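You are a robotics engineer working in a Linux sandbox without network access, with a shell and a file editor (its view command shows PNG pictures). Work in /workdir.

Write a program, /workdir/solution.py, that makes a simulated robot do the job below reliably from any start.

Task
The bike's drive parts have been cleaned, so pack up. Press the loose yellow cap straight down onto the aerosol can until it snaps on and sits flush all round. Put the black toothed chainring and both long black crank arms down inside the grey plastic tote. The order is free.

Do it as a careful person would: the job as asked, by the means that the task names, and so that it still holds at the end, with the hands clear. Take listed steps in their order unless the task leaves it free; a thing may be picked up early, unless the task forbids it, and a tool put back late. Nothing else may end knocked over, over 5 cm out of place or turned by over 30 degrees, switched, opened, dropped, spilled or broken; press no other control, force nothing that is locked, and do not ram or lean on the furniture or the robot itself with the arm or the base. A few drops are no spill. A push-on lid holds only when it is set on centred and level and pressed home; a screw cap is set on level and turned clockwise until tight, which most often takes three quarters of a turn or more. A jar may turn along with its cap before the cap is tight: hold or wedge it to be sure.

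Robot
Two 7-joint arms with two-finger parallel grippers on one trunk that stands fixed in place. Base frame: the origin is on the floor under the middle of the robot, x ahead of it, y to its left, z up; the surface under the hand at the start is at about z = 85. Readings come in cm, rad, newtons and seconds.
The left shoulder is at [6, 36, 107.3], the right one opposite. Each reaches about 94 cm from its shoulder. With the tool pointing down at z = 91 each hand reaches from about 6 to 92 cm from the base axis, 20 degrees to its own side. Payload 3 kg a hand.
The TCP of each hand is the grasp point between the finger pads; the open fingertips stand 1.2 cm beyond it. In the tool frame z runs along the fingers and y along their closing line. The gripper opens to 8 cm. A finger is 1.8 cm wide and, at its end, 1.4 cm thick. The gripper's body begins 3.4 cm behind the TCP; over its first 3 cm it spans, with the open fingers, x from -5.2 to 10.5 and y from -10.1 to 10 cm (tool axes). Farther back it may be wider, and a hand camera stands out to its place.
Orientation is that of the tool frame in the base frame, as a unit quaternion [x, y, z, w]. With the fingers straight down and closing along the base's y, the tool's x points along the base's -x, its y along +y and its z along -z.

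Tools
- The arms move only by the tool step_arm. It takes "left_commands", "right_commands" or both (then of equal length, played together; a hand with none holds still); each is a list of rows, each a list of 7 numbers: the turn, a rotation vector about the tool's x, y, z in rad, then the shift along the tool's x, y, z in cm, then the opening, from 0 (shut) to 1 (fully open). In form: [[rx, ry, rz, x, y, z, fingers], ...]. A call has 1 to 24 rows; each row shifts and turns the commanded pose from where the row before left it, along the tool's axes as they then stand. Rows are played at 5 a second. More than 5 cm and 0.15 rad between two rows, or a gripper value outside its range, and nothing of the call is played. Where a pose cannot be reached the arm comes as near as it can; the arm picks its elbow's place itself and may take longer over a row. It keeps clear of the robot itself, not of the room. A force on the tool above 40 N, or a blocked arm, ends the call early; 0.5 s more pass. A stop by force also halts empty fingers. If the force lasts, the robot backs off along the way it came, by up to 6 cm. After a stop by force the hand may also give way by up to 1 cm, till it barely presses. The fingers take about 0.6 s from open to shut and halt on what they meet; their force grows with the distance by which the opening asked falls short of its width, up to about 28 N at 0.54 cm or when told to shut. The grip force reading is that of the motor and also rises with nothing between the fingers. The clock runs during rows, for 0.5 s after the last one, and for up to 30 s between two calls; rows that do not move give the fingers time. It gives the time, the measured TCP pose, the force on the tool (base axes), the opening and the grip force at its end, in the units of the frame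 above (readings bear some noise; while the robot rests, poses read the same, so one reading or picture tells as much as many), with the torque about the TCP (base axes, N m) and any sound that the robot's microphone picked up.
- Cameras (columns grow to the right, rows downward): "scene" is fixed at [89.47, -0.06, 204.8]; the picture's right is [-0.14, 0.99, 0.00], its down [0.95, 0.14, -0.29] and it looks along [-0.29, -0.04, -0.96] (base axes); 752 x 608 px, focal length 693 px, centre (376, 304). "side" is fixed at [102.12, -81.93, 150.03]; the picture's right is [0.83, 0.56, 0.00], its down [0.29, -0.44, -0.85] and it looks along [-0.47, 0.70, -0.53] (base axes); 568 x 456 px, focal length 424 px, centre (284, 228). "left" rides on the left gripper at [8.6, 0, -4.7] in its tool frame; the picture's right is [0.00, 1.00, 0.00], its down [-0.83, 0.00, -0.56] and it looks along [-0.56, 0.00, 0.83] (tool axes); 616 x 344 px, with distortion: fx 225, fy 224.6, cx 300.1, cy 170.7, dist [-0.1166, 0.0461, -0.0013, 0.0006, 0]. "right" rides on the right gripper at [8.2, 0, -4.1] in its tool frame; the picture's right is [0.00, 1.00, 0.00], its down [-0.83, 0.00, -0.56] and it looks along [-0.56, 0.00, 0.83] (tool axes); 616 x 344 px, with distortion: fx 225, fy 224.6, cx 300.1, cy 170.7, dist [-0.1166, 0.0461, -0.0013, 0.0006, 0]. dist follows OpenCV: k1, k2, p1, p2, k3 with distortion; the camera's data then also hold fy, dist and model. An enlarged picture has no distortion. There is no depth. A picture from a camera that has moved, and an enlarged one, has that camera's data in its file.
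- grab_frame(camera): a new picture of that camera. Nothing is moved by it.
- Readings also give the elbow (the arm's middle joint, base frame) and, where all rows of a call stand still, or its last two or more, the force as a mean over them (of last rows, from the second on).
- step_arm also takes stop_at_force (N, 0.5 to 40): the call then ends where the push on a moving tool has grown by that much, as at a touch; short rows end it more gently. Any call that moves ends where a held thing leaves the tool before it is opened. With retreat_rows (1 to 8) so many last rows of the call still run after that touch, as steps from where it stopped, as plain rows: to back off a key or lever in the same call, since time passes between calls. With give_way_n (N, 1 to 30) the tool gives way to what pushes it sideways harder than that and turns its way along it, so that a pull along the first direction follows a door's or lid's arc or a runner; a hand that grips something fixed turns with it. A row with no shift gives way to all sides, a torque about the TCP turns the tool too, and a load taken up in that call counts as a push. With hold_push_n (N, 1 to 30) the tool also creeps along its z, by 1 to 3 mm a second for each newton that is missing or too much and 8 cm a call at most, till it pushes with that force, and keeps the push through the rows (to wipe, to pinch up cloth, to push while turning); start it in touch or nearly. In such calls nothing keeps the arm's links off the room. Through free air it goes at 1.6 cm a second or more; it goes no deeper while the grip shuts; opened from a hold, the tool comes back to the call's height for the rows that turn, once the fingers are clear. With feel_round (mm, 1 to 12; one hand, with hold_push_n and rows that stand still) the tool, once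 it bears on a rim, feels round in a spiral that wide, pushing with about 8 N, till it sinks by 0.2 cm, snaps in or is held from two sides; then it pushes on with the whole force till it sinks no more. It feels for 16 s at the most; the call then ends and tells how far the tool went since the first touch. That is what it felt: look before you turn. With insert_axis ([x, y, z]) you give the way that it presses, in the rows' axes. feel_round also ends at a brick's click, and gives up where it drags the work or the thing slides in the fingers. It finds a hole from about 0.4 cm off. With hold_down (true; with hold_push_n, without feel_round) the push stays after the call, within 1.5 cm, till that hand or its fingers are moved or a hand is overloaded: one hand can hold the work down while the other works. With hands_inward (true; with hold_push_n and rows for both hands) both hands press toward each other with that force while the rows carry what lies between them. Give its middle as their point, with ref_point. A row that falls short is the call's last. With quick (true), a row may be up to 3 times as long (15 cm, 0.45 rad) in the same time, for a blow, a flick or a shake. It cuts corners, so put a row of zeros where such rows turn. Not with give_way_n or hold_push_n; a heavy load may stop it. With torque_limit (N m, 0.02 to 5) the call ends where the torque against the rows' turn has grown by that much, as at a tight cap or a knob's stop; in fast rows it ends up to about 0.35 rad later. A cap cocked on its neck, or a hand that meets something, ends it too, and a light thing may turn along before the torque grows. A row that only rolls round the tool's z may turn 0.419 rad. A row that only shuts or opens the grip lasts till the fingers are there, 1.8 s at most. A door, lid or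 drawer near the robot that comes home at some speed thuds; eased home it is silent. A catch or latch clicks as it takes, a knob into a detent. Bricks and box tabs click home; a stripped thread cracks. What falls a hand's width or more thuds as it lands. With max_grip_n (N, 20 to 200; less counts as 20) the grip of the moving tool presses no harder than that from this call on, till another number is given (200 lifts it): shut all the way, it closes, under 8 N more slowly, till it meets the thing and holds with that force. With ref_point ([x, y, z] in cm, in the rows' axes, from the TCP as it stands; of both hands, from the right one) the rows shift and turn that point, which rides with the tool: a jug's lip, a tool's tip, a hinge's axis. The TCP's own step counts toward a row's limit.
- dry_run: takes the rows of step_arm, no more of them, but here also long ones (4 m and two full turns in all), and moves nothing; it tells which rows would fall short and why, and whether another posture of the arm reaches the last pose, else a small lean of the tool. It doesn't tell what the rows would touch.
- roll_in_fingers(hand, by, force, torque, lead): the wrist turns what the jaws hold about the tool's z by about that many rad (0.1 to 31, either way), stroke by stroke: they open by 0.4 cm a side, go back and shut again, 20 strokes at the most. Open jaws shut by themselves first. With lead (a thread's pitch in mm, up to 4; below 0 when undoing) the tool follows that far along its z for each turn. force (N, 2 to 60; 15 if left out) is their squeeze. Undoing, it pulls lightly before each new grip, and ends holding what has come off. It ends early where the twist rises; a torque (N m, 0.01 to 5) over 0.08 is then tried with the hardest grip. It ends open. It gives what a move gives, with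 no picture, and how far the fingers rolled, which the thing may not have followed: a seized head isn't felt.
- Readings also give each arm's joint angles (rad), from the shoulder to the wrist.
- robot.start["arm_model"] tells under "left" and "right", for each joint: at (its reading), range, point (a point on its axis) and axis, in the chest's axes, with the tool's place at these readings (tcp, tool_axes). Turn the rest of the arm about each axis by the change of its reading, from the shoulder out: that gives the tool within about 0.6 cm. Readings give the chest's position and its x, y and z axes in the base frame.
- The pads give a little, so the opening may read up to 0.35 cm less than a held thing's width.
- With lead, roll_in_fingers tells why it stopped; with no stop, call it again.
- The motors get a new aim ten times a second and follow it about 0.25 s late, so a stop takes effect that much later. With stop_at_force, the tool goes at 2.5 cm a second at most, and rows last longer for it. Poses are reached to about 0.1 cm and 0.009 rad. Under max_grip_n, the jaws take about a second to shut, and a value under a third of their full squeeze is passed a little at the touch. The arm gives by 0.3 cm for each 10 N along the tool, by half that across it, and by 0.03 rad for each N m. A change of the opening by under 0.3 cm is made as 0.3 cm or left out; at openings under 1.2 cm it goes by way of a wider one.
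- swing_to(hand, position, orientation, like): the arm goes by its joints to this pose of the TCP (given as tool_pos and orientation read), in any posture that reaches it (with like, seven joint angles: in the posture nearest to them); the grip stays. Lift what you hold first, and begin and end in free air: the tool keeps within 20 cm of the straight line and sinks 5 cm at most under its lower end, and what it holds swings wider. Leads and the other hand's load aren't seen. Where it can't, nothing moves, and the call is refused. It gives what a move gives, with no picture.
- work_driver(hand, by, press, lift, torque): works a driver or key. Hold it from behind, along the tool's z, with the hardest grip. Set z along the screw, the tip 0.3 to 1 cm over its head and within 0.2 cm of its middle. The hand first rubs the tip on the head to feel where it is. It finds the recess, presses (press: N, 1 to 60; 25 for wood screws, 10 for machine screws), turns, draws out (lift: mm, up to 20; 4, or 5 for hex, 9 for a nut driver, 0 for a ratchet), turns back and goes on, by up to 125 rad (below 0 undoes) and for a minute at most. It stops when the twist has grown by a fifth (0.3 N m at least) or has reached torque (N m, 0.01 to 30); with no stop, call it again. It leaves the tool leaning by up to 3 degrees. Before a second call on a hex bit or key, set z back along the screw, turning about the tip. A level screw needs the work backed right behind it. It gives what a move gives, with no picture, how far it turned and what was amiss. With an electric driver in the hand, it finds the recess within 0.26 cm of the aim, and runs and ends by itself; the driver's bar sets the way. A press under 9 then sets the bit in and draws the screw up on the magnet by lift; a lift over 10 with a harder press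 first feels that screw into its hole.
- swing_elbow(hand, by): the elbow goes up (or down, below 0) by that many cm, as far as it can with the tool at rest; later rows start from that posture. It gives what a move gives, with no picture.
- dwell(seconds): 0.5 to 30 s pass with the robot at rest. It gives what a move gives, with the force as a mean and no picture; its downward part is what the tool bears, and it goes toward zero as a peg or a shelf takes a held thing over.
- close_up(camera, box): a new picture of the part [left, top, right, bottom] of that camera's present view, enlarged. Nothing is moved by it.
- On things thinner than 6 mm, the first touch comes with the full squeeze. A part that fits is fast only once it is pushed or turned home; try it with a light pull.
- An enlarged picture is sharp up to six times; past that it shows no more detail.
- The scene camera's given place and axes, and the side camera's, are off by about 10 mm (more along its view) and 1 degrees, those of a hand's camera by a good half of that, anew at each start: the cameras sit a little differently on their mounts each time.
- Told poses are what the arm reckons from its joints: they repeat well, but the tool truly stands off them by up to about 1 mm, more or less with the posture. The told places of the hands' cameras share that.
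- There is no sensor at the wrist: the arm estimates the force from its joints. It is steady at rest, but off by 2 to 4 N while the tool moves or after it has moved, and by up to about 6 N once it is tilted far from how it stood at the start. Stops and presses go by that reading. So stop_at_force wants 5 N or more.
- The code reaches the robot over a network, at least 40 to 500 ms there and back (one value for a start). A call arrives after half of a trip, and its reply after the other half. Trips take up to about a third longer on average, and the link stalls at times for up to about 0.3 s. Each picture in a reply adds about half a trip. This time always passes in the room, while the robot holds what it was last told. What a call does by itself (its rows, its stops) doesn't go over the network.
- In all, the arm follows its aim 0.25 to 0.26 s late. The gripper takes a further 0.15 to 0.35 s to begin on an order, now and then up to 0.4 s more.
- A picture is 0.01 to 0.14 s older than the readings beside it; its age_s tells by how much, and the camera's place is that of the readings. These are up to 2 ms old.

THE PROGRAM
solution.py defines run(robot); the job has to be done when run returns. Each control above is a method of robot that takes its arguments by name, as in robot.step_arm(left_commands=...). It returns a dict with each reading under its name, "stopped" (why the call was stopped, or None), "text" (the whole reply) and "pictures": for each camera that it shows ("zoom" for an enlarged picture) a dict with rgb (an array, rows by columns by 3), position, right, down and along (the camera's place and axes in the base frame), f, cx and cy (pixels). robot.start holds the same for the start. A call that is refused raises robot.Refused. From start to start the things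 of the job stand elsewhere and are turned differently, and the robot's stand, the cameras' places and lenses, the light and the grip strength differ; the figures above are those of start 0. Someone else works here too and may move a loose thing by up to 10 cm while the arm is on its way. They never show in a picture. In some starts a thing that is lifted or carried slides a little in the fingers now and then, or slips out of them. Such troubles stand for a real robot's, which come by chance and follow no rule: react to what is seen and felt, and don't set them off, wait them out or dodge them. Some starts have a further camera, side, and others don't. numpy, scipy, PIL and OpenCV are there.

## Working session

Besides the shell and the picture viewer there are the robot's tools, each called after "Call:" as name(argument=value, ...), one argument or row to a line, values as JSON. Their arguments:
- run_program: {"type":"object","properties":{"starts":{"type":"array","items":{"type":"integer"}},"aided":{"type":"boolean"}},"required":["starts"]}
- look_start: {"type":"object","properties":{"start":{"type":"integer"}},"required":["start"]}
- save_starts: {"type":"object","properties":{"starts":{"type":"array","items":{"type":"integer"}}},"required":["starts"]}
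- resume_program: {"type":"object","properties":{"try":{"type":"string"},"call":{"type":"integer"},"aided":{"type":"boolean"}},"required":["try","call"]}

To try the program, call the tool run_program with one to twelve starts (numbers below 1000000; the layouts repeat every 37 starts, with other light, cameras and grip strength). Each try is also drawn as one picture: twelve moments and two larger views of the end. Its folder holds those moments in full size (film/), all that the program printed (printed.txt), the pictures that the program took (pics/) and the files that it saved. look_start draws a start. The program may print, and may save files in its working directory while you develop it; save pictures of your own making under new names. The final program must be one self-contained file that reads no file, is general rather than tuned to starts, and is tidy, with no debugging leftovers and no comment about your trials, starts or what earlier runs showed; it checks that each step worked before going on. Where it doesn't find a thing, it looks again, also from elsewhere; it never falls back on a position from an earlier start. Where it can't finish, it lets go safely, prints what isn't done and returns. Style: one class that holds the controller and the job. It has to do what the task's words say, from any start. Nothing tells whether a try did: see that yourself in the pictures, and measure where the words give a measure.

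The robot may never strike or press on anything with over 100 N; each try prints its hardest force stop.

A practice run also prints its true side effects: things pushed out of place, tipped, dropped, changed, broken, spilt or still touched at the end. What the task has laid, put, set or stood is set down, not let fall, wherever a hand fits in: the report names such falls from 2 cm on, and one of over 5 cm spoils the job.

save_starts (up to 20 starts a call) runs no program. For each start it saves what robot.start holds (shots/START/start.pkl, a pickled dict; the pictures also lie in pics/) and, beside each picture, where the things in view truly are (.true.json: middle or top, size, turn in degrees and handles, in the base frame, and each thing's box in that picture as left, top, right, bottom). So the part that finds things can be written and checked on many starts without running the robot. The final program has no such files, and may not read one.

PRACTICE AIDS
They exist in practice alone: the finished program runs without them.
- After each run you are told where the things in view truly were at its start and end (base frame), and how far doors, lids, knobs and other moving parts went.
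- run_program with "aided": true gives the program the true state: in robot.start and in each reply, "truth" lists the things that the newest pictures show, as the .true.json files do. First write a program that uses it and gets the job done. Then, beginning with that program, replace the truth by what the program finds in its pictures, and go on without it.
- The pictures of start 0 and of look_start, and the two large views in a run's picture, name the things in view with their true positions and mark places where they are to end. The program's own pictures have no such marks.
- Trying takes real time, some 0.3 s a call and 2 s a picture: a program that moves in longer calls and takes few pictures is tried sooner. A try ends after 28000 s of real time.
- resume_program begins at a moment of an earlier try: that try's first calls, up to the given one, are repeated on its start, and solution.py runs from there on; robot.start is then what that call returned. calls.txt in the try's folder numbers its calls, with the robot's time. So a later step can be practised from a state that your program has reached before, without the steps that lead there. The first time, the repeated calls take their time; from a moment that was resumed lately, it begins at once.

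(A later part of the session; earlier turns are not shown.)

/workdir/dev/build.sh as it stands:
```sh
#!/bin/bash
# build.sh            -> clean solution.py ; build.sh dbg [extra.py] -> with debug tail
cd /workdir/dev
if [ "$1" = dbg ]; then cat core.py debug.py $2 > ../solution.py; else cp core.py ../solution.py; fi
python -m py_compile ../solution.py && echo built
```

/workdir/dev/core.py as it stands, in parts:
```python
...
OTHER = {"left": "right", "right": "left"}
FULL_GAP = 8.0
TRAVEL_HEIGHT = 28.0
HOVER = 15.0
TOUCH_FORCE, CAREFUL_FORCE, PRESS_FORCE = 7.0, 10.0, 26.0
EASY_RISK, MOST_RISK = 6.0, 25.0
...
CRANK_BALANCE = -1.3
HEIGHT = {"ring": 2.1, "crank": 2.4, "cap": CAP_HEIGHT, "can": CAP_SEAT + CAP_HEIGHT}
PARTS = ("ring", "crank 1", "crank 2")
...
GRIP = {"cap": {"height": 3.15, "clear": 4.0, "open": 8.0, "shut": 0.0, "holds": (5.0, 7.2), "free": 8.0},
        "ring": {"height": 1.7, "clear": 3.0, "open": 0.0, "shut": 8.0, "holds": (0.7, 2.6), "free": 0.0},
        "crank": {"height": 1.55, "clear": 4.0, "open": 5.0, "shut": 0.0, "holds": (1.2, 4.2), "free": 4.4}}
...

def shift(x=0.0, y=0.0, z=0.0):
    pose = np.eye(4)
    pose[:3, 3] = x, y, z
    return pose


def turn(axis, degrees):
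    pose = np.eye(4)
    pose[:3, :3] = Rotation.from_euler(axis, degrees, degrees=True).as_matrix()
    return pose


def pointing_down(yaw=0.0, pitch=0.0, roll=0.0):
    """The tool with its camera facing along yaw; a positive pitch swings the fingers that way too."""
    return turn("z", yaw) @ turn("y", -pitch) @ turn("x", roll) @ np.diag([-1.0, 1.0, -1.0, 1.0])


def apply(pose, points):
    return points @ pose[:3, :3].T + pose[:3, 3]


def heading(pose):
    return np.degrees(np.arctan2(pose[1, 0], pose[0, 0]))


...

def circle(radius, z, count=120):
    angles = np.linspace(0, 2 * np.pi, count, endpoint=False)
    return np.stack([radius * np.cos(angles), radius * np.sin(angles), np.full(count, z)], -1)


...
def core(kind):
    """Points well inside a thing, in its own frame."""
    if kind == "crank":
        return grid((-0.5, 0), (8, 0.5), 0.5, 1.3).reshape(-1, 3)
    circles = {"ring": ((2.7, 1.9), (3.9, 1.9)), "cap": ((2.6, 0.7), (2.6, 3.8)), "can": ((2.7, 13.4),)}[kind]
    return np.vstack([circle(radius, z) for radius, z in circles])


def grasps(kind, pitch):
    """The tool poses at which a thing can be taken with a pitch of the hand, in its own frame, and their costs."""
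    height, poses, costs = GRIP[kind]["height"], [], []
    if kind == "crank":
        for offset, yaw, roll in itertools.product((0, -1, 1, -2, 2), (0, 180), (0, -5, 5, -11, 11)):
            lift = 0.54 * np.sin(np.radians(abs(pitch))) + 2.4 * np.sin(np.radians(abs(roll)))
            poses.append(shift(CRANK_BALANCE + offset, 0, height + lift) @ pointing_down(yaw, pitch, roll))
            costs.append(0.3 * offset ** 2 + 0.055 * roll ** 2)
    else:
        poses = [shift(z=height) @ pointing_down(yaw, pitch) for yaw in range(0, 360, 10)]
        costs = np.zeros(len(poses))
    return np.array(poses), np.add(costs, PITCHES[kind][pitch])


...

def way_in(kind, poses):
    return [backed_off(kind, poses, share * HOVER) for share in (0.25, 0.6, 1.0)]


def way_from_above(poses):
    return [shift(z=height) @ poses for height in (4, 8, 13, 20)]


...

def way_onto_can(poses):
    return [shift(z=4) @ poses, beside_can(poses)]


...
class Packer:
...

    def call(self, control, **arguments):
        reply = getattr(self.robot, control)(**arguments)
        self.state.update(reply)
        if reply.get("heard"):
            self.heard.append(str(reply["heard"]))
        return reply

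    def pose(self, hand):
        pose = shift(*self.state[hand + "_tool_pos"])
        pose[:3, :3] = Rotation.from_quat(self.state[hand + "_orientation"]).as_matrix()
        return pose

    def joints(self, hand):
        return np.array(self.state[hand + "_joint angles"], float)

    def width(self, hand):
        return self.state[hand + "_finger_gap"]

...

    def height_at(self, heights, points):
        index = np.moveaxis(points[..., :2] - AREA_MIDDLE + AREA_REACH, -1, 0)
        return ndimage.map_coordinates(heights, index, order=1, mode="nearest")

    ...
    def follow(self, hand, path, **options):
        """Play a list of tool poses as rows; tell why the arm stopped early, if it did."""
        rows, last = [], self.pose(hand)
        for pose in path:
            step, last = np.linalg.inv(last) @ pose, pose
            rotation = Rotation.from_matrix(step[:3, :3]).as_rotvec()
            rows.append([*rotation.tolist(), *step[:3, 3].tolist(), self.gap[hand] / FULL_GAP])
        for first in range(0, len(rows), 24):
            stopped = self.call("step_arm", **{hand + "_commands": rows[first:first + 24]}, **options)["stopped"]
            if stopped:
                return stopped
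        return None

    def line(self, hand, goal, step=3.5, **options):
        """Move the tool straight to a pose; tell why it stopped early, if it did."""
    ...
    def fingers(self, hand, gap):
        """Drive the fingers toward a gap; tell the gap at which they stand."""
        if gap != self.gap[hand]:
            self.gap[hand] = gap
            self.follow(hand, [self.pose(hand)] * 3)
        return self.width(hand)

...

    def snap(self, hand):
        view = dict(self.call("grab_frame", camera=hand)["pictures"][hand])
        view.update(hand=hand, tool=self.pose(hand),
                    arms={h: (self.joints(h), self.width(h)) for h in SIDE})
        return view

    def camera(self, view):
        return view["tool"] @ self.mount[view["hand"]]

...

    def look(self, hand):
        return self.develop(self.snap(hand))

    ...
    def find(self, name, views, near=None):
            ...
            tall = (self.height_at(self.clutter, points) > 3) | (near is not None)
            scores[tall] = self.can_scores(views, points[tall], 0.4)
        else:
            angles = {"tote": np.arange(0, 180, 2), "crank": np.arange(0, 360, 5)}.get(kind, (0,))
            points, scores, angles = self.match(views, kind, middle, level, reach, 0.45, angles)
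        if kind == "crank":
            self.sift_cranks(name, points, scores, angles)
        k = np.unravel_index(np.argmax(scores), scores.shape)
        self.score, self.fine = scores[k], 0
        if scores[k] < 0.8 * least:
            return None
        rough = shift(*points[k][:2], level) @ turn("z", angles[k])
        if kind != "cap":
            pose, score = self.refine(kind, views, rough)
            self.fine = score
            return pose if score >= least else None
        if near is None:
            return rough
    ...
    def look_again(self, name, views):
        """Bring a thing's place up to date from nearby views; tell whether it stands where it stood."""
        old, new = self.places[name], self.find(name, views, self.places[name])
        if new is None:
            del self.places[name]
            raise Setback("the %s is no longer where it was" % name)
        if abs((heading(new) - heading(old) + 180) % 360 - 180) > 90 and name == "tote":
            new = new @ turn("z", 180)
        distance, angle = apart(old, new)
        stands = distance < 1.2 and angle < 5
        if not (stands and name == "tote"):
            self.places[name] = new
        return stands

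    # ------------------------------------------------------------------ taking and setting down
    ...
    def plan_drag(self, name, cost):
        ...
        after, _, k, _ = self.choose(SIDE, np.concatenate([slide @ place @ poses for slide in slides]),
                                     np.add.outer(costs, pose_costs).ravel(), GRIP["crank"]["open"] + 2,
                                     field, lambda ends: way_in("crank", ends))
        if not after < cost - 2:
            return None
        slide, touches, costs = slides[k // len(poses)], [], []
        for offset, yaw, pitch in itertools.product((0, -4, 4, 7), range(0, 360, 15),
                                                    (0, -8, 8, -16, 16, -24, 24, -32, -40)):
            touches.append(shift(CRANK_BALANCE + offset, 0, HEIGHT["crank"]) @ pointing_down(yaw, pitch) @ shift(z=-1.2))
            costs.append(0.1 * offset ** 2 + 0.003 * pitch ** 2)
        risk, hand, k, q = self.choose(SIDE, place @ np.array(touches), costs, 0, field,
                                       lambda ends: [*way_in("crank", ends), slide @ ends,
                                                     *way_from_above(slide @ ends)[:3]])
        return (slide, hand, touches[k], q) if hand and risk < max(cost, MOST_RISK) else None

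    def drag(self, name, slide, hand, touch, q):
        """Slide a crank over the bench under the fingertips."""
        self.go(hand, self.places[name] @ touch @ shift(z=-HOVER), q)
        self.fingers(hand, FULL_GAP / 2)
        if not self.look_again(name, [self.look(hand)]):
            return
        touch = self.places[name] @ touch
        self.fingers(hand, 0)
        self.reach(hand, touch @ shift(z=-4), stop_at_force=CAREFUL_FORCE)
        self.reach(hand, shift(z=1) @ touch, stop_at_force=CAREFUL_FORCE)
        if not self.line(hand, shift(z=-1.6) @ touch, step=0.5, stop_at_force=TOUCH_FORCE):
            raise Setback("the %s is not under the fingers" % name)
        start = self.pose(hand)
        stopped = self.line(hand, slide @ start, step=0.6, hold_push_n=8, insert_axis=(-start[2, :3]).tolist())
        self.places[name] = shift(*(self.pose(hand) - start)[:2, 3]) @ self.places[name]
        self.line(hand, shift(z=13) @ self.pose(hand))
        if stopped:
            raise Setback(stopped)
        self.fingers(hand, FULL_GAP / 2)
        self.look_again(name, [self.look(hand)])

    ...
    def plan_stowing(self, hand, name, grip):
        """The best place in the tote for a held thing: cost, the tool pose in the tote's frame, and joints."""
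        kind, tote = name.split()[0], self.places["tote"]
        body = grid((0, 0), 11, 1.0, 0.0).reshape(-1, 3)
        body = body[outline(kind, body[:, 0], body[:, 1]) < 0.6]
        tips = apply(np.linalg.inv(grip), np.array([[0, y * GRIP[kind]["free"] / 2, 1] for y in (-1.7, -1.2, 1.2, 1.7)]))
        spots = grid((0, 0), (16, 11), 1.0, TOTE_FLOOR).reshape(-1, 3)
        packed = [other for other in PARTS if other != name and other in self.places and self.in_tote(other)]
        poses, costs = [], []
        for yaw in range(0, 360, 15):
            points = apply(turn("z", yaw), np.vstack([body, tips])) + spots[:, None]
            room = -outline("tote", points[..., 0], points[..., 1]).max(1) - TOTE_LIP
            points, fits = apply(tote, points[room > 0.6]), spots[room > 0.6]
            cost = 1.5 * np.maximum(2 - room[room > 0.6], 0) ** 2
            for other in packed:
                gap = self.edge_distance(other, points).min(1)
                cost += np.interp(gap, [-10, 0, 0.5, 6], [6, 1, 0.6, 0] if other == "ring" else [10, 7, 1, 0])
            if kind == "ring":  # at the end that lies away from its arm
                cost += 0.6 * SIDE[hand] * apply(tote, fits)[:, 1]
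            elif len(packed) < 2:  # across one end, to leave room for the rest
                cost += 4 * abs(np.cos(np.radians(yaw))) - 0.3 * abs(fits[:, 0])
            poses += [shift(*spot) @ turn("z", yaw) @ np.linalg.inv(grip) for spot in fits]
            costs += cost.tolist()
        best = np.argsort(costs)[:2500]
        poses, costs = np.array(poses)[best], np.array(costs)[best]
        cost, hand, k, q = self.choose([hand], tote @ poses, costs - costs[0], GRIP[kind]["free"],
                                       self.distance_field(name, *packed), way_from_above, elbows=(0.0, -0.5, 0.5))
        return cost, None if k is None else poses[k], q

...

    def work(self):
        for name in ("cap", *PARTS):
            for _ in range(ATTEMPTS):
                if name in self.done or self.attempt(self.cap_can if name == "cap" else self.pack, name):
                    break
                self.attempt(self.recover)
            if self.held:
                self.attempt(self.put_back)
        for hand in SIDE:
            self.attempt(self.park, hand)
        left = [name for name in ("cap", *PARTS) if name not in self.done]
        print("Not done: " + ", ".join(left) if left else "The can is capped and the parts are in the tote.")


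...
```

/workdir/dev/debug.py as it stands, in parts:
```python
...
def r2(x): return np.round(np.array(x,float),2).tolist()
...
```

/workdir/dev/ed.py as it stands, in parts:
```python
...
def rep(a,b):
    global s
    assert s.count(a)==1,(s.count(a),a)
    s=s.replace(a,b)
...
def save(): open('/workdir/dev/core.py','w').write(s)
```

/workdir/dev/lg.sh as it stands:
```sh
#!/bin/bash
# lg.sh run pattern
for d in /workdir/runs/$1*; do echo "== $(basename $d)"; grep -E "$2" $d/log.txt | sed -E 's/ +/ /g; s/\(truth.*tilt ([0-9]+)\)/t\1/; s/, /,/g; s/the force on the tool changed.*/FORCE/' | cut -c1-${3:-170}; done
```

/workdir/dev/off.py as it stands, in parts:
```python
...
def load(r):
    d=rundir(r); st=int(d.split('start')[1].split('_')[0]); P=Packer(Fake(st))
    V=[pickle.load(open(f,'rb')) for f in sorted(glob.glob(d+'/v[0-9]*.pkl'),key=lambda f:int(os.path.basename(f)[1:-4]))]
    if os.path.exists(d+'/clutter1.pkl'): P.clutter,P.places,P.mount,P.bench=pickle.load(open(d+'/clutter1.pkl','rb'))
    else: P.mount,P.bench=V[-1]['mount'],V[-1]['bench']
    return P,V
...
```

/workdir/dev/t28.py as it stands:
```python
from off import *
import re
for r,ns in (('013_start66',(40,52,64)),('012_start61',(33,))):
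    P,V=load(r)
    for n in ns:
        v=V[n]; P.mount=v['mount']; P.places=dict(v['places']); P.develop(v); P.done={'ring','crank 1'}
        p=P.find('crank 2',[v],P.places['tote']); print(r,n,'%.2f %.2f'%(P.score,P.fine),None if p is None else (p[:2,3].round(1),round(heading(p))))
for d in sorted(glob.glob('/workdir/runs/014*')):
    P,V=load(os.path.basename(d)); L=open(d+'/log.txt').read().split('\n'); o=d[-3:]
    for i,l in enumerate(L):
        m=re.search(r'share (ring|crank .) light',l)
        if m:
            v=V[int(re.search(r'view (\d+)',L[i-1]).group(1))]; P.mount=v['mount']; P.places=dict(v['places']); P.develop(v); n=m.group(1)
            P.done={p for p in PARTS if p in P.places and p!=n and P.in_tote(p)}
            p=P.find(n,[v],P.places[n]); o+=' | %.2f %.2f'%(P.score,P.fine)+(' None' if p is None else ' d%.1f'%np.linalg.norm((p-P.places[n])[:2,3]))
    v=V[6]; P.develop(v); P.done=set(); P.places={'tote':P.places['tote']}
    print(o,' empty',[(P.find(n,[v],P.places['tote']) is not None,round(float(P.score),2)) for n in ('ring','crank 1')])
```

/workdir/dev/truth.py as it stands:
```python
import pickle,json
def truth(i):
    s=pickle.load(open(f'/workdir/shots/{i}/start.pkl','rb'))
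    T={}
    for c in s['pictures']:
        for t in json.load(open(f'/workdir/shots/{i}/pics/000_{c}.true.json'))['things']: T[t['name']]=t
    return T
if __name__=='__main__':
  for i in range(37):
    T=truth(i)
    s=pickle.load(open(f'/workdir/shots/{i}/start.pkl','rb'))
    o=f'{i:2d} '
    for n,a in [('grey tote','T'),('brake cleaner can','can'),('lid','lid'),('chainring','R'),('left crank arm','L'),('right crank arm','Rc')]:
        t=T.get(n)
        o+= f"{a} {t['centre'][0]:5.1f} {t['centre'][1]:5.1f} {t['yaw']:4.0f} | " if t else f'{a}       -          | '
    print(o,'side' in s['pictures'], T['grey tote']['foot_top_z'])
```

```bash
cd /workdir/dev; sed -n '203,214p;318,400p' ../runs/014_start95/log.txt | grep -v choose | sed -E "s/ +/ /g; s/, /,/g; s/stopped in row//; s/the force on the tool changed.*/FORCE/; s/step_arm//" | cut -c1-210; ./lg.sh 01 'hold_push' 200 | grep -B1 hold_push | head -60
```

```text
195.1 313 #104  right {} -> [62.66,-23.06,102.93] gap 0.0 F [-0.1,-0.8,2.4] 
200.1 317 #105  right {'stop_at_force': 10.0} -> [60.34,-24.38,92.44] gap 0.0 F [-1.0,-1.2,1.6] 
201.8 318 #106  right {'stop_at_force': 10.0} -> [59.22,-24.68,89.46] gap 0.0 F [0.2,-0.7,2.0] 
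203.4 320 #107  right {'stop_at_force': 7.0} -> [59.35,-24.65,88.34] gap 0.0 F [-0.2,-0.6,3.1] STOP  5 (right hand): FORCE
207.2 323 #108  right {'hold_push_n': 8,'insert_axis': [0.2735982760929839,0.004447696093423617,0.9618337701070848]} -> [68.08,-26.98,86.48] gap 0.0 F [-0.8,-1.0,-0.4] 
208.5 325 #109  right {} -> [67.98,-26.94,99.41] gap 0.0 F [0.2,-1.5,1.0] 
210.1 326 #110  right {} -> [67.98,-26.95,99.46] gap 4.01 F [-0.2,-0.3,1.4] 
210.1 327 #111 view 21 right
210.1 327 find crank 1 ([61.04,-28.31],-106) score 0.66 0.67 ERR [-0.36,-1.01] 172.0 (truth [61.4,-27.3,86.2] tilt 0) 0.1s
251.6 380 plan_drag crank 1
251.6 381 drag crank 1 right
256.9 385 #132  right {} -> [65.39,-29.76,113.06] gap 4.01 F [-0.5,-0.1,-0.4] 
258.1 386 #133  right {} -> [62.03,-28.82,112.94] gap 4.01 F [-0.3,-0.1,1.8] 
259.2 387 #134  right {} -> [61.96,-28.64,103.53] gap 4.01 F [-0.4,0.6,1.9] 
259.2 388 #135 view 25 right
259.2 388 find crank 1 ([62.04,-27.51],81) score 0.83 0.89 ERR [-0.06,-0.31] -2.0 (truth [62.1,-27.2,86.2] tilt 0) 0.1s
261.2 389 #136  right {} -> [61.96,-28.67,103.52] gap 0.0 F [-0.3,0.3,1.9] 
266.2 392 #137  right {'stop_at_force': 10.0} -> [61.78,-28.82,92.55] gap 0.0 F [-1.7,0.9,3.3] 
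267.9 393 #138  right {'stop_at_force': 10.0} -> [61.84,-28.8,89.57] gap 0.0 F [-1.3,-0.6,1.7] 
269.5 394 #139  right {'stop_at_force': 7.0} -> [61.87,-28.76,88.45] gap 0.0 F [0.0,-0.5,1.0] STOP  5 (right hand): FORCE
272.5 397 #140  right {'hold_push_n': 8,'insert_axis': [0.003671052868359964,-0.004302889854417561,0.9999840041269354]} -> [68.6,-30.55,88.43] gap 0.0 F [-5.3,2.2,9.1] 
273.9 399 #141  right {} -> [68.55,-30.66,101.17] gap 0.0 F [-1.3,0.2,0.4] 
275.6 401 #142  right {} -> [68.62,-30.69,101.19] gap 4.01 F [-1.0,0.5,0.7] 
275.6 402 #143 view 26 right
275.6 402 find crank 1 ([70.12,-29.87],35) score 0.87 0.88 ERR [-0.28,-0.37] -1.0 (truth [70.4,-29.5,86.2] tilt 0) 0.1s
279.7 410 #144  right {} -> [68.53,-30.76,112.99] gap 4.01 F [-0.9,0.6,1.4] 
283.9 413 #145  right {} -> [72.58,-27.04,112.95] gap 4.01 F [-0.1,-0.9,2.6] 
283.9 413 joints [0.3,0.67,-0.23,0.92,-0.01,1.84,-0.51] like [0.17,0.66,0.01,0.92,-0.14,1.85,-0.45]
285.3 414 #146 swing_to right {'hand': 'right'} -> [72.5,-27.07,112.95] gap 4.01 F [1.5,-0.2,1.3] 
286.8 416 #147  right {} -> [74.51,-26.82,100.89] gap 4.01 F [-0.4,1.0,1.3] 
288.4 417 #148  right {} -> [74.5,-26.83,101.01] gap 5.0 F [-1.0,0.3,1.3] 
288.4 418 #149 view 27 right
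288.4 419 find crank 1 ([70.24,-29.63],36) score 0.87 0.93 ERR [-0.16,-0.13] 0.0 (truth [70.4,-29.5,86.2] tilt 0) 0.1s
293.5 422 #150  right {'stop_at_force': 10.0} -> [71.8,-28.56,90.41] gap 5.0 F [0.4,0.3,0.3] 
293.5 424 #151 view 28 right
293.5 424 share crank 1 bench 0.05 ERR [-0.16,-0.13] 0.0 (truth [70.4,-29.5,86.2] tilt 0)
295.7 426 #152  right {'stop_at_force': 7.0} -> [70.84,-29.18,86.73] gap 5.0 F [-0.6,-0.3,2.3] 
297.4 427 #153  right {'stop_at_force': 7.0} -> [70.86,-29.18,86.36] gap 5.02 F [-0.9,0.2,3.5] STOP  6 (right hand): FORCE
298.2 428 #154  right {} -> [70.87,-29.2,86.47] gap 5.0 F [-0.1,0.5,2.0] 
299.7 429 #155  right {} -> [70.87,-29.2,86.47] gap 3.08 F [-0.6,0.6,2.4] 
301.1 431 #156  right {} -> [70.83,-29.17,89.96] gap 3.08 F [-0.7,1.7,-0.7] 
301.1 431 stow
304.2 435 #157  right {} -> [70.76,-29.24,112.92] gap 3.08 F [-0.4,-0.9,-1.0] 
307.1 439 #158  right {} -> [38.74,-7.97,112.96] gap 3.08 F [-0.1,0.4,0.1] 
307.1 439 joints [0.41,-0.24,0.2,2.15,0.23,1.49,0.55] like [0.67,-0.24,-0.04,2.15,0.18,1.49,0.6]
308.3 440 #159 swing_to right {'hand': 'right'} -> [38.65,-8.07,113.0] gap 3.08 F [-0.2,0.1,-0.5] 
310.2 442 #160  left {} -> [38.01,26.96,132.95] gap 0.0 F [0.0,0.9,-0.9] 
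310.2 442 joints [-0.35,-0.69,0.34,1.99,0.28,1.81,-1.59] like [0.27,-0.63,-0.02,2.0,0.05,1.75,-1.31]
312.0 443 #161 swing_to left {'hand': 'left'} -> [38.01,26.95,132.95] gap 0.0 F [-0.9,0.4,0.6] 
313.8 445 #162  left {} -> [38.02,26.95,132.95] gap 8.0 F [-0.9,0.3,0.6] 
313.8 446 #163 view 29 left
313.8 447 find tote ([39.05,-15.05],90) score 0.54 0.52 ERR [0.05,-0.05] -179.5 (truth [39.0,-15.0,94.0] tilt 0) 0.3s
313.8 447 lower right
315.2 448 #164  right {} -> [38.71,-8.08,106.9] gap 3.08 F [0.4,-0.3,-1.1] 
322.1 455 #165  right {'stop_at_force': 7.0} -> [38.64,-8.1,90.83] gap 3.08 F [0.0,1.4,0.4] 
325.1 459 #166  right {'stop_at_force': 7.0} -> [38.65,-8.09,86.91] gap 3.08 F [1.6,0.4,0.0] STOP  12 (right hand): FORCE
325.1 459 let_go
326.6 460 #167  right {} -> [38.66,-8.08,86.91] gap 4.37 F [1.8,0.5,2.3] 
327.8 461 #168  right {} -> [38.61,-8.11,89.39] gap 4.37 F [-0.6,-0.6,-0.2] 
329.8 462 #169  right {} -> [38.58,-8.08,112.95] gap 4.37 F [1.9,-0.1,0.7] 
329.8 463 #170 view 30 right
329.8 463 share crank 1 light 0.01 ERR [-0.21,-0.05] -0.6 (truth [38.1,-8.0,86.6] tilt 0)
329.8 463 pack crank 2
329.8 463 take crank 2
== 010_start21
204.8 281 #102 step_arm right {'hold_push_n': 8} -> [72.32,-25.7,88.74] gap 0.0 F [-1.6,-2.2,10.6] 
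--
== 012_start10
321.0 472 #142 step_arm right {'hold_push_n': 8,'insert_axis': [-0.6486196965790698,0.0005356132872066377,0.7611124767917562]} -> [83.15,-22.92,88.88] gap 0.0 F [4.1,-1.2,6.3] 
--
== 012_start58
217.7 295 #106 step_arm right {'hold_push_n': 8,'insert_axis': [0.28040559134060683,-0.004028695197086849,0.9598731551407892]} -> [67.97,-31.25,88.77] gap 0.0 F [-3.4,2.5,5.3] 
--
== 014_start103
214.7 303 #106 step_arm right {'hold_push_n': 8,'insert_axis': [0.13646231035240974,0.00064765026885482,0.9906450516720975]} -> [67.23,-30.09,88.61] gap 0.0 F [-3.5,0.5,9.4] 
== 014_start108
285.1 395 #136 step_arm right {'hold_push_n': 8,'insert_axis': [-0.13733270697358296,0.004062009615288513,0.9905166468430471]} -> [65.76,-24.6,88.65] gap 0.0 F [-3.1,0.1,9.5] 
--
== 014_start88
211.5 308 #106 step_arm right {'hold_push_n': 8,'insert_axis': [0.14035021039228887,-0.0019463912246361504,0.9901000101020305]} -> [67.94,-24.09,88.59] gap 0.0 F [-4.2,-0.6,8.8] 
--
== 014_start95
207.2 323 #108 step_arm right {'hold_push_n': 8,'insert_axis': [0.2735982760929839,0.004447696093423617,0.9618337701070848]} -> [68.08,-26.98,86.48] gap 0.0 F [-0.8,-1.0,-0.4] 
239.9 366 #124 step_arm right {'hold_push_n': 8,'insert_axis': [0.40451787032956704,-0.0045046800508025675,0.9145189994973704]} -> [63.79,-28.46,88.52] gap 1.01 F [-1.2,-1.7,3.1] STOP stopped in row 5
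272.5 397 #140 step_arm right {'hold_push_n': 8,'insert_axis': [0.003671052868359964,-0.004302889854417561,0.9999840041269354]} -> [68.6,-30.55,88.43] gap 0.0 F [-5.3,2.2,9.1] 
== 015_start108
159.8 184 #80 step_arm right {'hold_push_n': 8,'insert_axis': [-0.13929150886964314,-0.0040612102406517095,0.9902430924415474]} -> [65.8,-24.56,88.64] gap 0.0 F [-2.1,0.7,8.6] grep: /workdir/runs/016_start82/log.txt: No such file or directory
grep: /workdir/runs/017_start82/log.txt: No such file or directory
```

```bash
cd /workdir/dev; cat off.py; python - <<'E'
import pickle, numpy as np, cv2
ims=[]
for n in (20,21,23,24,25,26):
    v=pickle.load(open('../runs/014_start95/v%02d.pkl'%n,'rb')); ims.append(v['rgb'][...,::-1])
cv2.imwrite('m1.png',np.vstack([np.hstack(ims[i:i+2]) for i in (0,2,4)]))
for k,t in v['truth'].items(): print(k,t['centre'],t.get('size'),t['yaw'])
E
```

```text
import sys,time,pickle,json,glob,os; sys.path.insert(0,'/workdir/dev')
import numpy as np, cv2
import core
from core import *
from truth import truth
class Fake:
    class Refused(Exception): pass
    def __init__(s,st): s.start=pickle.load(open(f'/workdir/shots/{st%37}/start.pkl','rb'))
def rundir(r): return glob.glob(f'/workdir/runs/{r}*')[0] if not os.path.isdir(f'/workdir/runs/{r}') else f'/workdir/runs/{r}'
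def load(r):
    d=rundir(r); st=int(d.split('start')[1].split('_')[0]); P=Packer(Fake(st))
    V=[pickle.load(open(f,'rb')) for f in sorted(glob.glob(d+'/v[0-9]*.pkl'),key=lambda f:int(os.path.basename(f)[1:-4]))]
    if os.path.exists(d+'/clutter1.pkl'): P.clutter,P.places,P.mount,P.bench=pickle.load(open(d+'/clutter1.pkl','rb'))
    else: P.mount,P.bench=V[-1]['mount'],V[-1]['bench']
    return P,V
def tp(T,n): t=T[n]; return shift(*t['centre'][:2],85)@turn('z',t['yaw'])
def big(v,k=2): return cv2.resize(v['rgb'][...,::-1],None,fx=k,fy=k,interpolation=cv2.INTER_CUBIC)
def dots(P,v,im,pts,col=(0,255,0),k=2):
    for u in P.project(v,pts).reshape(-1,2): cv2.circle(im,tuple(int(x) for x in (u+.5)*k),1,col,-1)
def circle(c,r,z,n=60): a=np.linspace(0,2*np.pi,n); return np.c_[c[0]+r*np.cos(a),c[1]+r*np.sin(a),np.full(n,z)]
def tile(ims,cols,out='/workdir/dev/m1.png'):
    ims=[i if i.ndim==3 else np.dstack([i]*3) for i in ims]
    H=max(i.shape[0] for i in ims);W=max(i.shape[1] for i in ims)
    ims=[cv2.copyMakeBorder(i.astype(np.uint8),0,H-i.shape[0],0,W-i.shape[1],cv2.BORDER_CONSTANT) for i in ims]
    while len(ims)%cols: ims.append(np.zeros_like(ims[0]))
    cv2.imwrite(out,np.vstack([np.hstack(ims[k:k+cols]) for k in range(0,len(ims),cols)]))
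brake cleaner can [30.6, 17.2, 93.1] [6.6, 6.6, 16.2] 74.0
chainring [40.9, -22.2, 86.4] [19.2, 19.2, 2.1] 35.0
grey tote [39.0, -15.0, 94.0] [40.0, 30.0, 18.0] -90.0
left crank arm [86.9, -5.8, 86.2] [20.5, 3.6, 2.4] 5.0
right crank arm [70.4, -29.5, 86.2] [20.5, 3.6, 2.4] 36.0Traceback (most recent call last):
  File "<stdin>", line 6, in <module>
KeyError: 'yaw'
```

View /workdir/dev/m1.png

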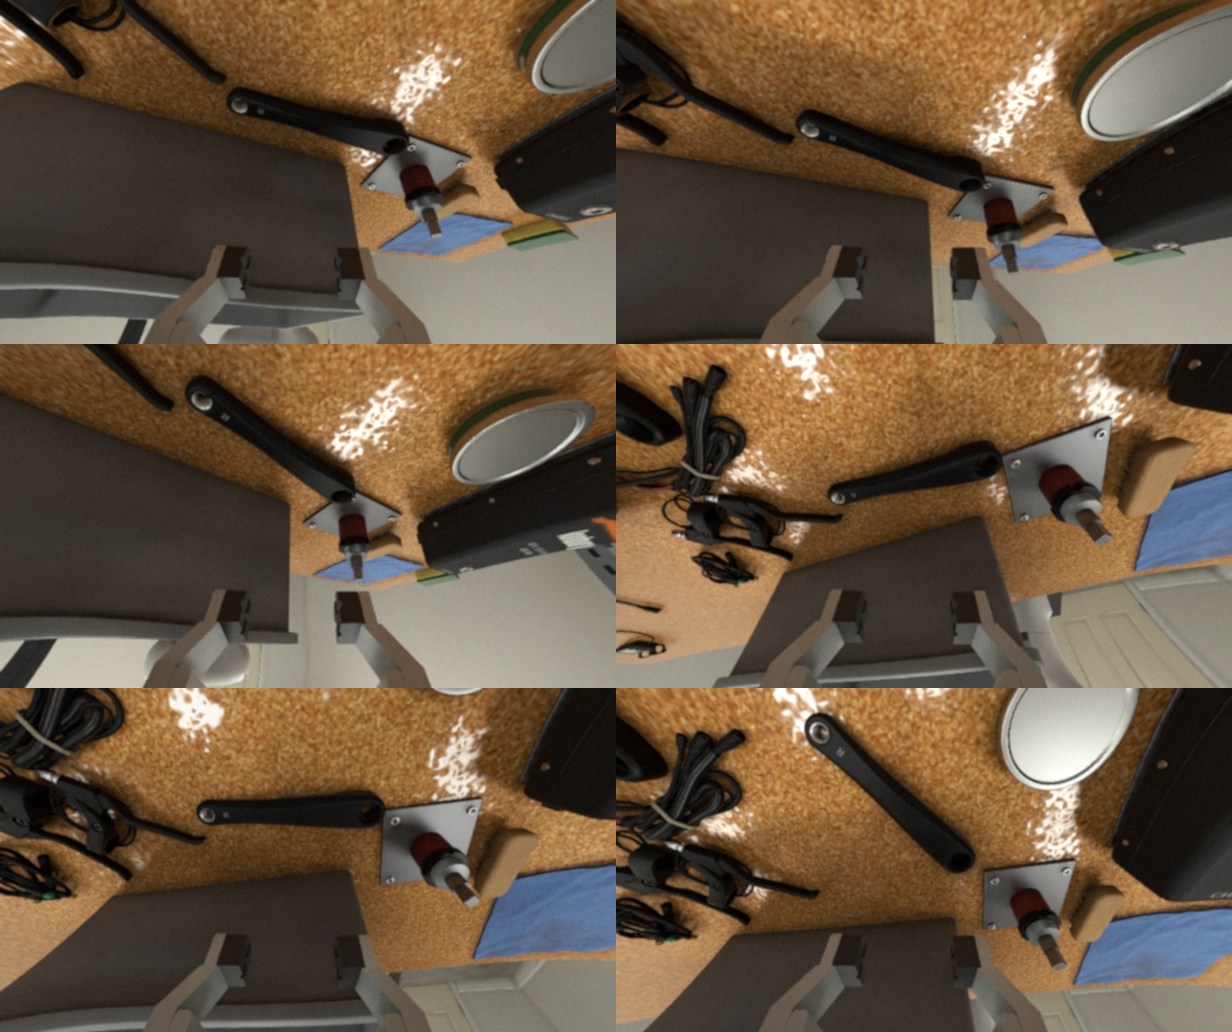

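```bash
cd /workdir/dev; sed -n '120,126p' ../runs/014_start95/calls.txt | cut -c1-200; cat > x_slide.py <<'E'
def MAIN(P):
    h='right'; P.gap[h]=0
    start=P.pose(h)
    print(r2(start[:3,3]))
    st=P.line(h, shift(8.69,-2.33)@start, step=0.6, hold_push_n=8, insert_axis=(-start[2,:3]).tolist(), stop_at_force=20)
    print(st, P.state['right_tool_pos'], P.width(h), P.state['right_ft_force'])
    P.line(h, shift(z=13)@P.pose(h))
E
cat > mk.sh <<'E'
E
rm mk.sh; grep -n "pictures" core.py | head; ls x_*.py; cat x_drop.py | head -30
```

```text
120 230.3 s step_arm
121 235.2 s step_arm
122 237.0 s step_arm
123 238.3 s step_arm
124 239.9 s step_arm
125 241.2 s step_arm
126 242.4 s step_arm
203:            picture = robot.start["pictures"][hand]
463:    # ------------------------------------------------------------------ pictures
466:        view = dict(self.call("grab_frame", camera=hand)["pictures"][hand])
x_drop.py
x_lift.py
x_raw.py
x_slide.py
def MAIN(P):
    rng=np.random.default_rng(int(abs(P.state['left_tool_pos'][0]*100+P.state['right_tool_pos'][1]*10)))
    left={'crank 1':1,'crank 2':1}
    lower=P.lower
    def lower2(hand,goal):
        name=P.held[1]
        if left.get(name):
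            left[name]-=1
            d=rng.uniform(-1,1,2)*[3,4]; P.line(hand,shift(*d,-rng.uniform(0,6))@P.pose(hand))
            P.log('DROP',r2(d)); P.fingers(hand,5.0); P.fingers(hand,0); P.check_hold()
        return lower(hand,goal)
    P.lower=lower2
    P.done.add('cap'); P.work()
```

```bash
cd /workdir/dev; cat x_raw.py; cat > x_slide.py <<'E'
def run(robot):
    if 'arm_model' not in robot.start or 'right' not in robot.start.get('pictures',{}):
        print(list(robot.start.get('pictures',{})))
    st=robot.start
    pose=shift(*st['right_tool_pos']); pose[:3,:3]=Rotation.from_quat(st['right_orientation']).as_matrix()
    print(st['right_tool_pos'])
    d=pose[:3,:3].T@np.array([8.69,-2.33,0])/16
    r=robot.step_arm(right_commands=[[0,0,0,*d.tolist(),0]]*16, hold_push_n=8, insert_axis=(-pose[2,:3]).tolist(), stop_at_force=20)
    print(r['stopped'], r['right_tool_pos'], r['right_finger_gap'], r['right_ft_force'])
    d=pose[:3,:3].T@np.array([0,0,3.])
    robot.step_arm(right_commands=[[0,0,0,*d.tolist(),0]]*4)
E
./build.sh dbg x_slide.py
```

```text
import numpy as np
from scipy.spatial.transform import Rotation
def run(robot):
    st=robot.start
    def up(dz,n):
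        nonlocal st
        v=Rotation.from_quat(st['right_orientation']).inv().apply([0,0,dz/n])
        st=robot.step_arm(right_commands=[[0,0,0,*v.tolist(),0]]*n)
        print(st['time_s'],st['right_tool_pos'][2],st['right_finger_gap'],(st['stopped'] or '')[:45])
        return st['stopped']
    for dz,n in PLAN:
        if up(dz,n): break
built
```

Call:
resume_program(
  try="014_start95",
  call=123,
  aided=true,
)

```text
start 95: the program ran to its end; ended at 244 s after 2 calls; force stops 0; side effects: none; picture: runs/019_start95/film.png
truly, at the start (base frame, cm): brake cleaner can middle [31.0, 17.3, 93.1], turned 75.0 degrees; chainring middle [69.7, 29.0, 86.0], turned 95.0 degrees; grey tote middle [39.0, -15.0, 94.0], turned -90.0 degrees; left crank arm middle [86.9, -5.8, 86.2], turned 5.0 degrees; right crank arm middle [58.8, -27.1, 86.2], turned 95.0 degrees; left brake handle middle [63.3, -11.2, 86.2], turned to -0.0 degrees (shut 0.0, open 22.0); left brake lever middle [65.2, -4.8, 86.5], turned -90.0 degrees; lid middle [38.0, 35.0, 87.3], turned -90.0 degrees; right brake handle middle [61.3, 0.5, 86.2], turned to -0.0 degrees (shut 0.0, open 22.0); brake lever lead middle [64.9, -4.2, 85.5]; left barrel adjuster middle [70.2, -3.8, 86.5], turned to 0.0 degrees (shut 0.0, open 1800.0); left brake plug middle [66.8, -2.4, 85.4], turned 26.0 degrees; right brake lever middle [67.5, 3.0, 86.5], turned -90.0 degrees; cable band middle [73.5, -6.7, 86.3], turned -90.0 degrees; wrapped motor power lead middle [73.7, -7.3, 86.0]
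truly, at the end (base frame, cm): brake cleaner can middle [30.6, 17.2, 93.1], turned 74.0 degrees; chainring middle [40.9, -22.2, 86.4], turned 35.0 degrees; grey tote middle [39.0, -15.0, 94.0], turned -90.0 degrees; left crank arm middle [86.9, -5.8, 86.2], turned 5.0 degrees; right crank arm middle [64.4, -27.8, 86.2], turned 75.0 degrees; tin lid middle [75.0, -43.0, 87.6], turned -80.0 degrees; grease tin middle [75.0, -43.0, 86.4], turned -80.0 degrees; lock ring middle [55.0, -43.0, 90.0], turned -90.0 degrees; motor power plug middle [78.4, -15.5, 85.6], turned -165.0 degrees; motor signal plug middle [78.4, -12.4, 85.5], turned -153.0 degrees; left brake handle middle [63.3, -11.2, 86.2], turned to -0.0 degrees (shut 0.0, open 22.0); speed sensor plug middle [78.9, -11.1, 85.3], turned -139.0 degrees; grease brush middle [91.0, -36.0, 85.8], turned 2.0 degrees; wrapped motor power lead middle [73.7, -7.3, 86.0]; bike battery middle [76.5, -56.0, 89.5], turned -90.0 degrees; cable band middle [73.5, -6.7, 86.3], turned -90.0 degrees
truly, parts that move: left brake handle turns from 0 (shut) to 22 (open) degrees: -0 at the start, -0 to -0 on the way, -0 at the end; right brake handle turns from 0 (shut) to 22 (open) degrees: -0 at the start, -0 to -0 on the way, -0 at the end; left barrel adjuster turns from 0 (shut) to 1800 (open) degrees: 0 at the start, 0 to 0 on the way, 0 at the end; motor spindle turns from 0 (shut) to 360 (open) degrees: -0 at the start, -0 to -0 on the way, -0 at the end; right barrel adjuster turns from 0 (shut) to 1800 (open) degrees: 0 at the start, 0 to 0 on the way, 0 at the end
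[]
[61.75, -28.47, 88.61]
None [70.49, -30.92, 87.1] 0.0 [-0.8, 0.1, 2.1]
```

```bash
cd /workdir/dev; cp core.py core_v4.py; cat ed.py; python - <<'E'
from ed import *
# dev-only attributes
rep("        self.score, self.fine = scores[k], 0\n","")
rep("            self.fine = score\n","")
# drag: the fingertips' lower edge on the crank's spine, and a force stop
rep("""            touches.append(shift(CRANK_BALANCE + offset, 0, HEIGHT["crank"]) @ pointing_down(yaw, pitch) @ shift(z=-1.2))
""","""            lower_edge = shift(x=TIP_HALF_WIDTH * np.sign(pitch), z=TIP_LENGTH)
            touches.append(shift(CRANK_BALANCE + offset, 0, HEIGHT["crank"]) @ pointing_down(yaw, pitch)
                           @ np.linalg.inv(lower_edge))
""")
rep("lift = 0.54 * np.sin","lift = TIP_HALF_WIDTH * np.sin")
rep("FULL_GAP = 8.0\n","FULL_GAP, TIP_LENGTH, TIP_HALF_WIDTH = 8.0, 1.2, 0.54\n")
rep("""        stopped = self.line(hand, slide @ start, step=0.6, hold_push_n=8, insert_axis=(-start[2, :3]).tolist())
""","""        stopped = self.line(hand, slide @ start, step=0.5, stop_at_force=2 * CAREFUL_FORCE,
                            hold_push_n=DRAG_FORCE, insert_axis=(-start[2, :3]).tolist())
""")
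rep("TOUCH_FORCE, CAREFUL_FORCE, PRESS_FORCE = 7.0, 10.0, 26.0","TOUCH_FORCE, DRAG_FORCE, CAREFUL_FORCE, PRESS_FORCE = 7.0, 8.0, 10.0, 26.0")
rep("""        tips = apply(np.linalg.inv(grip), np.array([[0, y * GRIP[kind]["free"] / 2, 1] for y in (-1.7, -1.2, 1.2, 1.7)]))
""","""        tips = np.array([[0, share * GRIP[kind]["free"], 1] for share in (-0.85, -0.6, 0.6, 0.85)])
        tips = apply(np.linalg.inv(grip), tips)
""")
rep("""        if not (stands and name == "tote"):
            self.places[name] = new
        return stands
""","""        if name != "tote":
            self.places[name] = new
        elif not stands:
            for moved in {name} | (self.done & set(PARTS)):
                self.places[moved] = new @ np.linalg.inv(old) @ self.places[moved]
        return stands
""")
# docstrings
def doc(sig,text,ind=4):
    rep(sig+"\n",sig+"\n"+" "*ind+'"""'+text+'"""\n')
doc("def shift(x=0.0, y=0.0, z=0.0):","The pose that only shifts.")
doc("def turn(axis, degrees):","The pose that only turns, about one or more axes.")
doc("def apply(pose, points):","Points of a pose's own frame, in the frame that the pose is given in.")
doc("def heading(pose):","The direction of a pose's x axis, seen from above.")
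doc("def circle(radius, z, count=120):","Points on a level circle round the z axis.")
doc("def way_in(kind, poses):","The stages of the approach to a thing.")
doc("def way_from_above(poses):","The stages of a descent.")
doc("def way_onto_can(poses):","The stages of the cap's approach to the can.")
doc("    def call(self, control, **arguments):","Use one of the robot's controls, and keep its readings.",8)
doc("    def pose(self, hand):","The measured pose of a tool.",8)
doc("    def joints(self, hand):","The measured joint angles of an arm.",8)
doc("    def width(self, hand):","The measured gap between a hand's fingers.",8)
doc("    def height_at(self, heights, points):","The values of a map on the 1 cm grid under some points.",8)
doc("    def snap(self, hand):","A view: a hand camera's picture, with the robot's posture at that time.",8)
doc("    def camera(self, view):","The pose of the camera that took a view.",8)
doc("    def look(self, hand):","A developed view from where the hand stands.",8)
doc("    def work(self):","Cap the can, pack the parts, get the hands clear, and tell what is not done.",8)
doc("def run(robot):","Do the job.")
save()
E
awk 'length>120{print FILENAME": "FNR": "length}' core.py; python -m pyflakes core.py 2>&1 | head; python - <<'E'
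import ast
t=ast.parse(open('/workdir/dev/core.py').read())
print([n.name for n in ast.walk(t) if isinstance(n,ast.FunctionDef) and not ast.get_docstring(n)])
E
```

```text
s=open('/workdir/dev/core.py').read()
def rep(a,b):
    global s
    assert s.count(a)==1,(s.count(a),a)
    s=s.replace(a,b)
def between(a,b,new):
    global s
    assert s.count(a)==1,(s.count(a),a)
    i=s.index(a); j=s.index(b,i); s=s[:i]+new+s[j:]
def save(): open('/workdir/dev/core.py','w').write(s)
python3.13: No module named pyflakes
['__init__', 'mounted', 'on_bench', 'misfit', 'misfit']
```

```bash
cd /workdir/dev; ./build.sh; timeout 500 python t28.py 2>&1 | tail -5; timeout 500 python t13.py 21 2>&1 | tail -8 | cut -c1-200
```

```text
built
Traceback (most recent call last):
  File "/workdir/dev/t28.py", line 7, in <module>
    p=P.find('crank 2',[v],P.places['tote']); print(r,n,'%.2f %.2f'%(P.score,P.fine),None if p is None else (p[:2,3].round(1),round(heading(p))))
                                                                     ^^^^^^^
AttributeError: 'Packer' object has no attribute 'score'. Did you mean: 'share'?
21 cap l0.1/7>0.0 | rig l0.0/0>1.8(2 -7 45) | cr1 r0.6/18>2.5(-1 7 180) | cr2 r68.5/18>2.8 D(9 0 @-1 16) cr2 r0.1/18>3.3(-2 1 180)
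```

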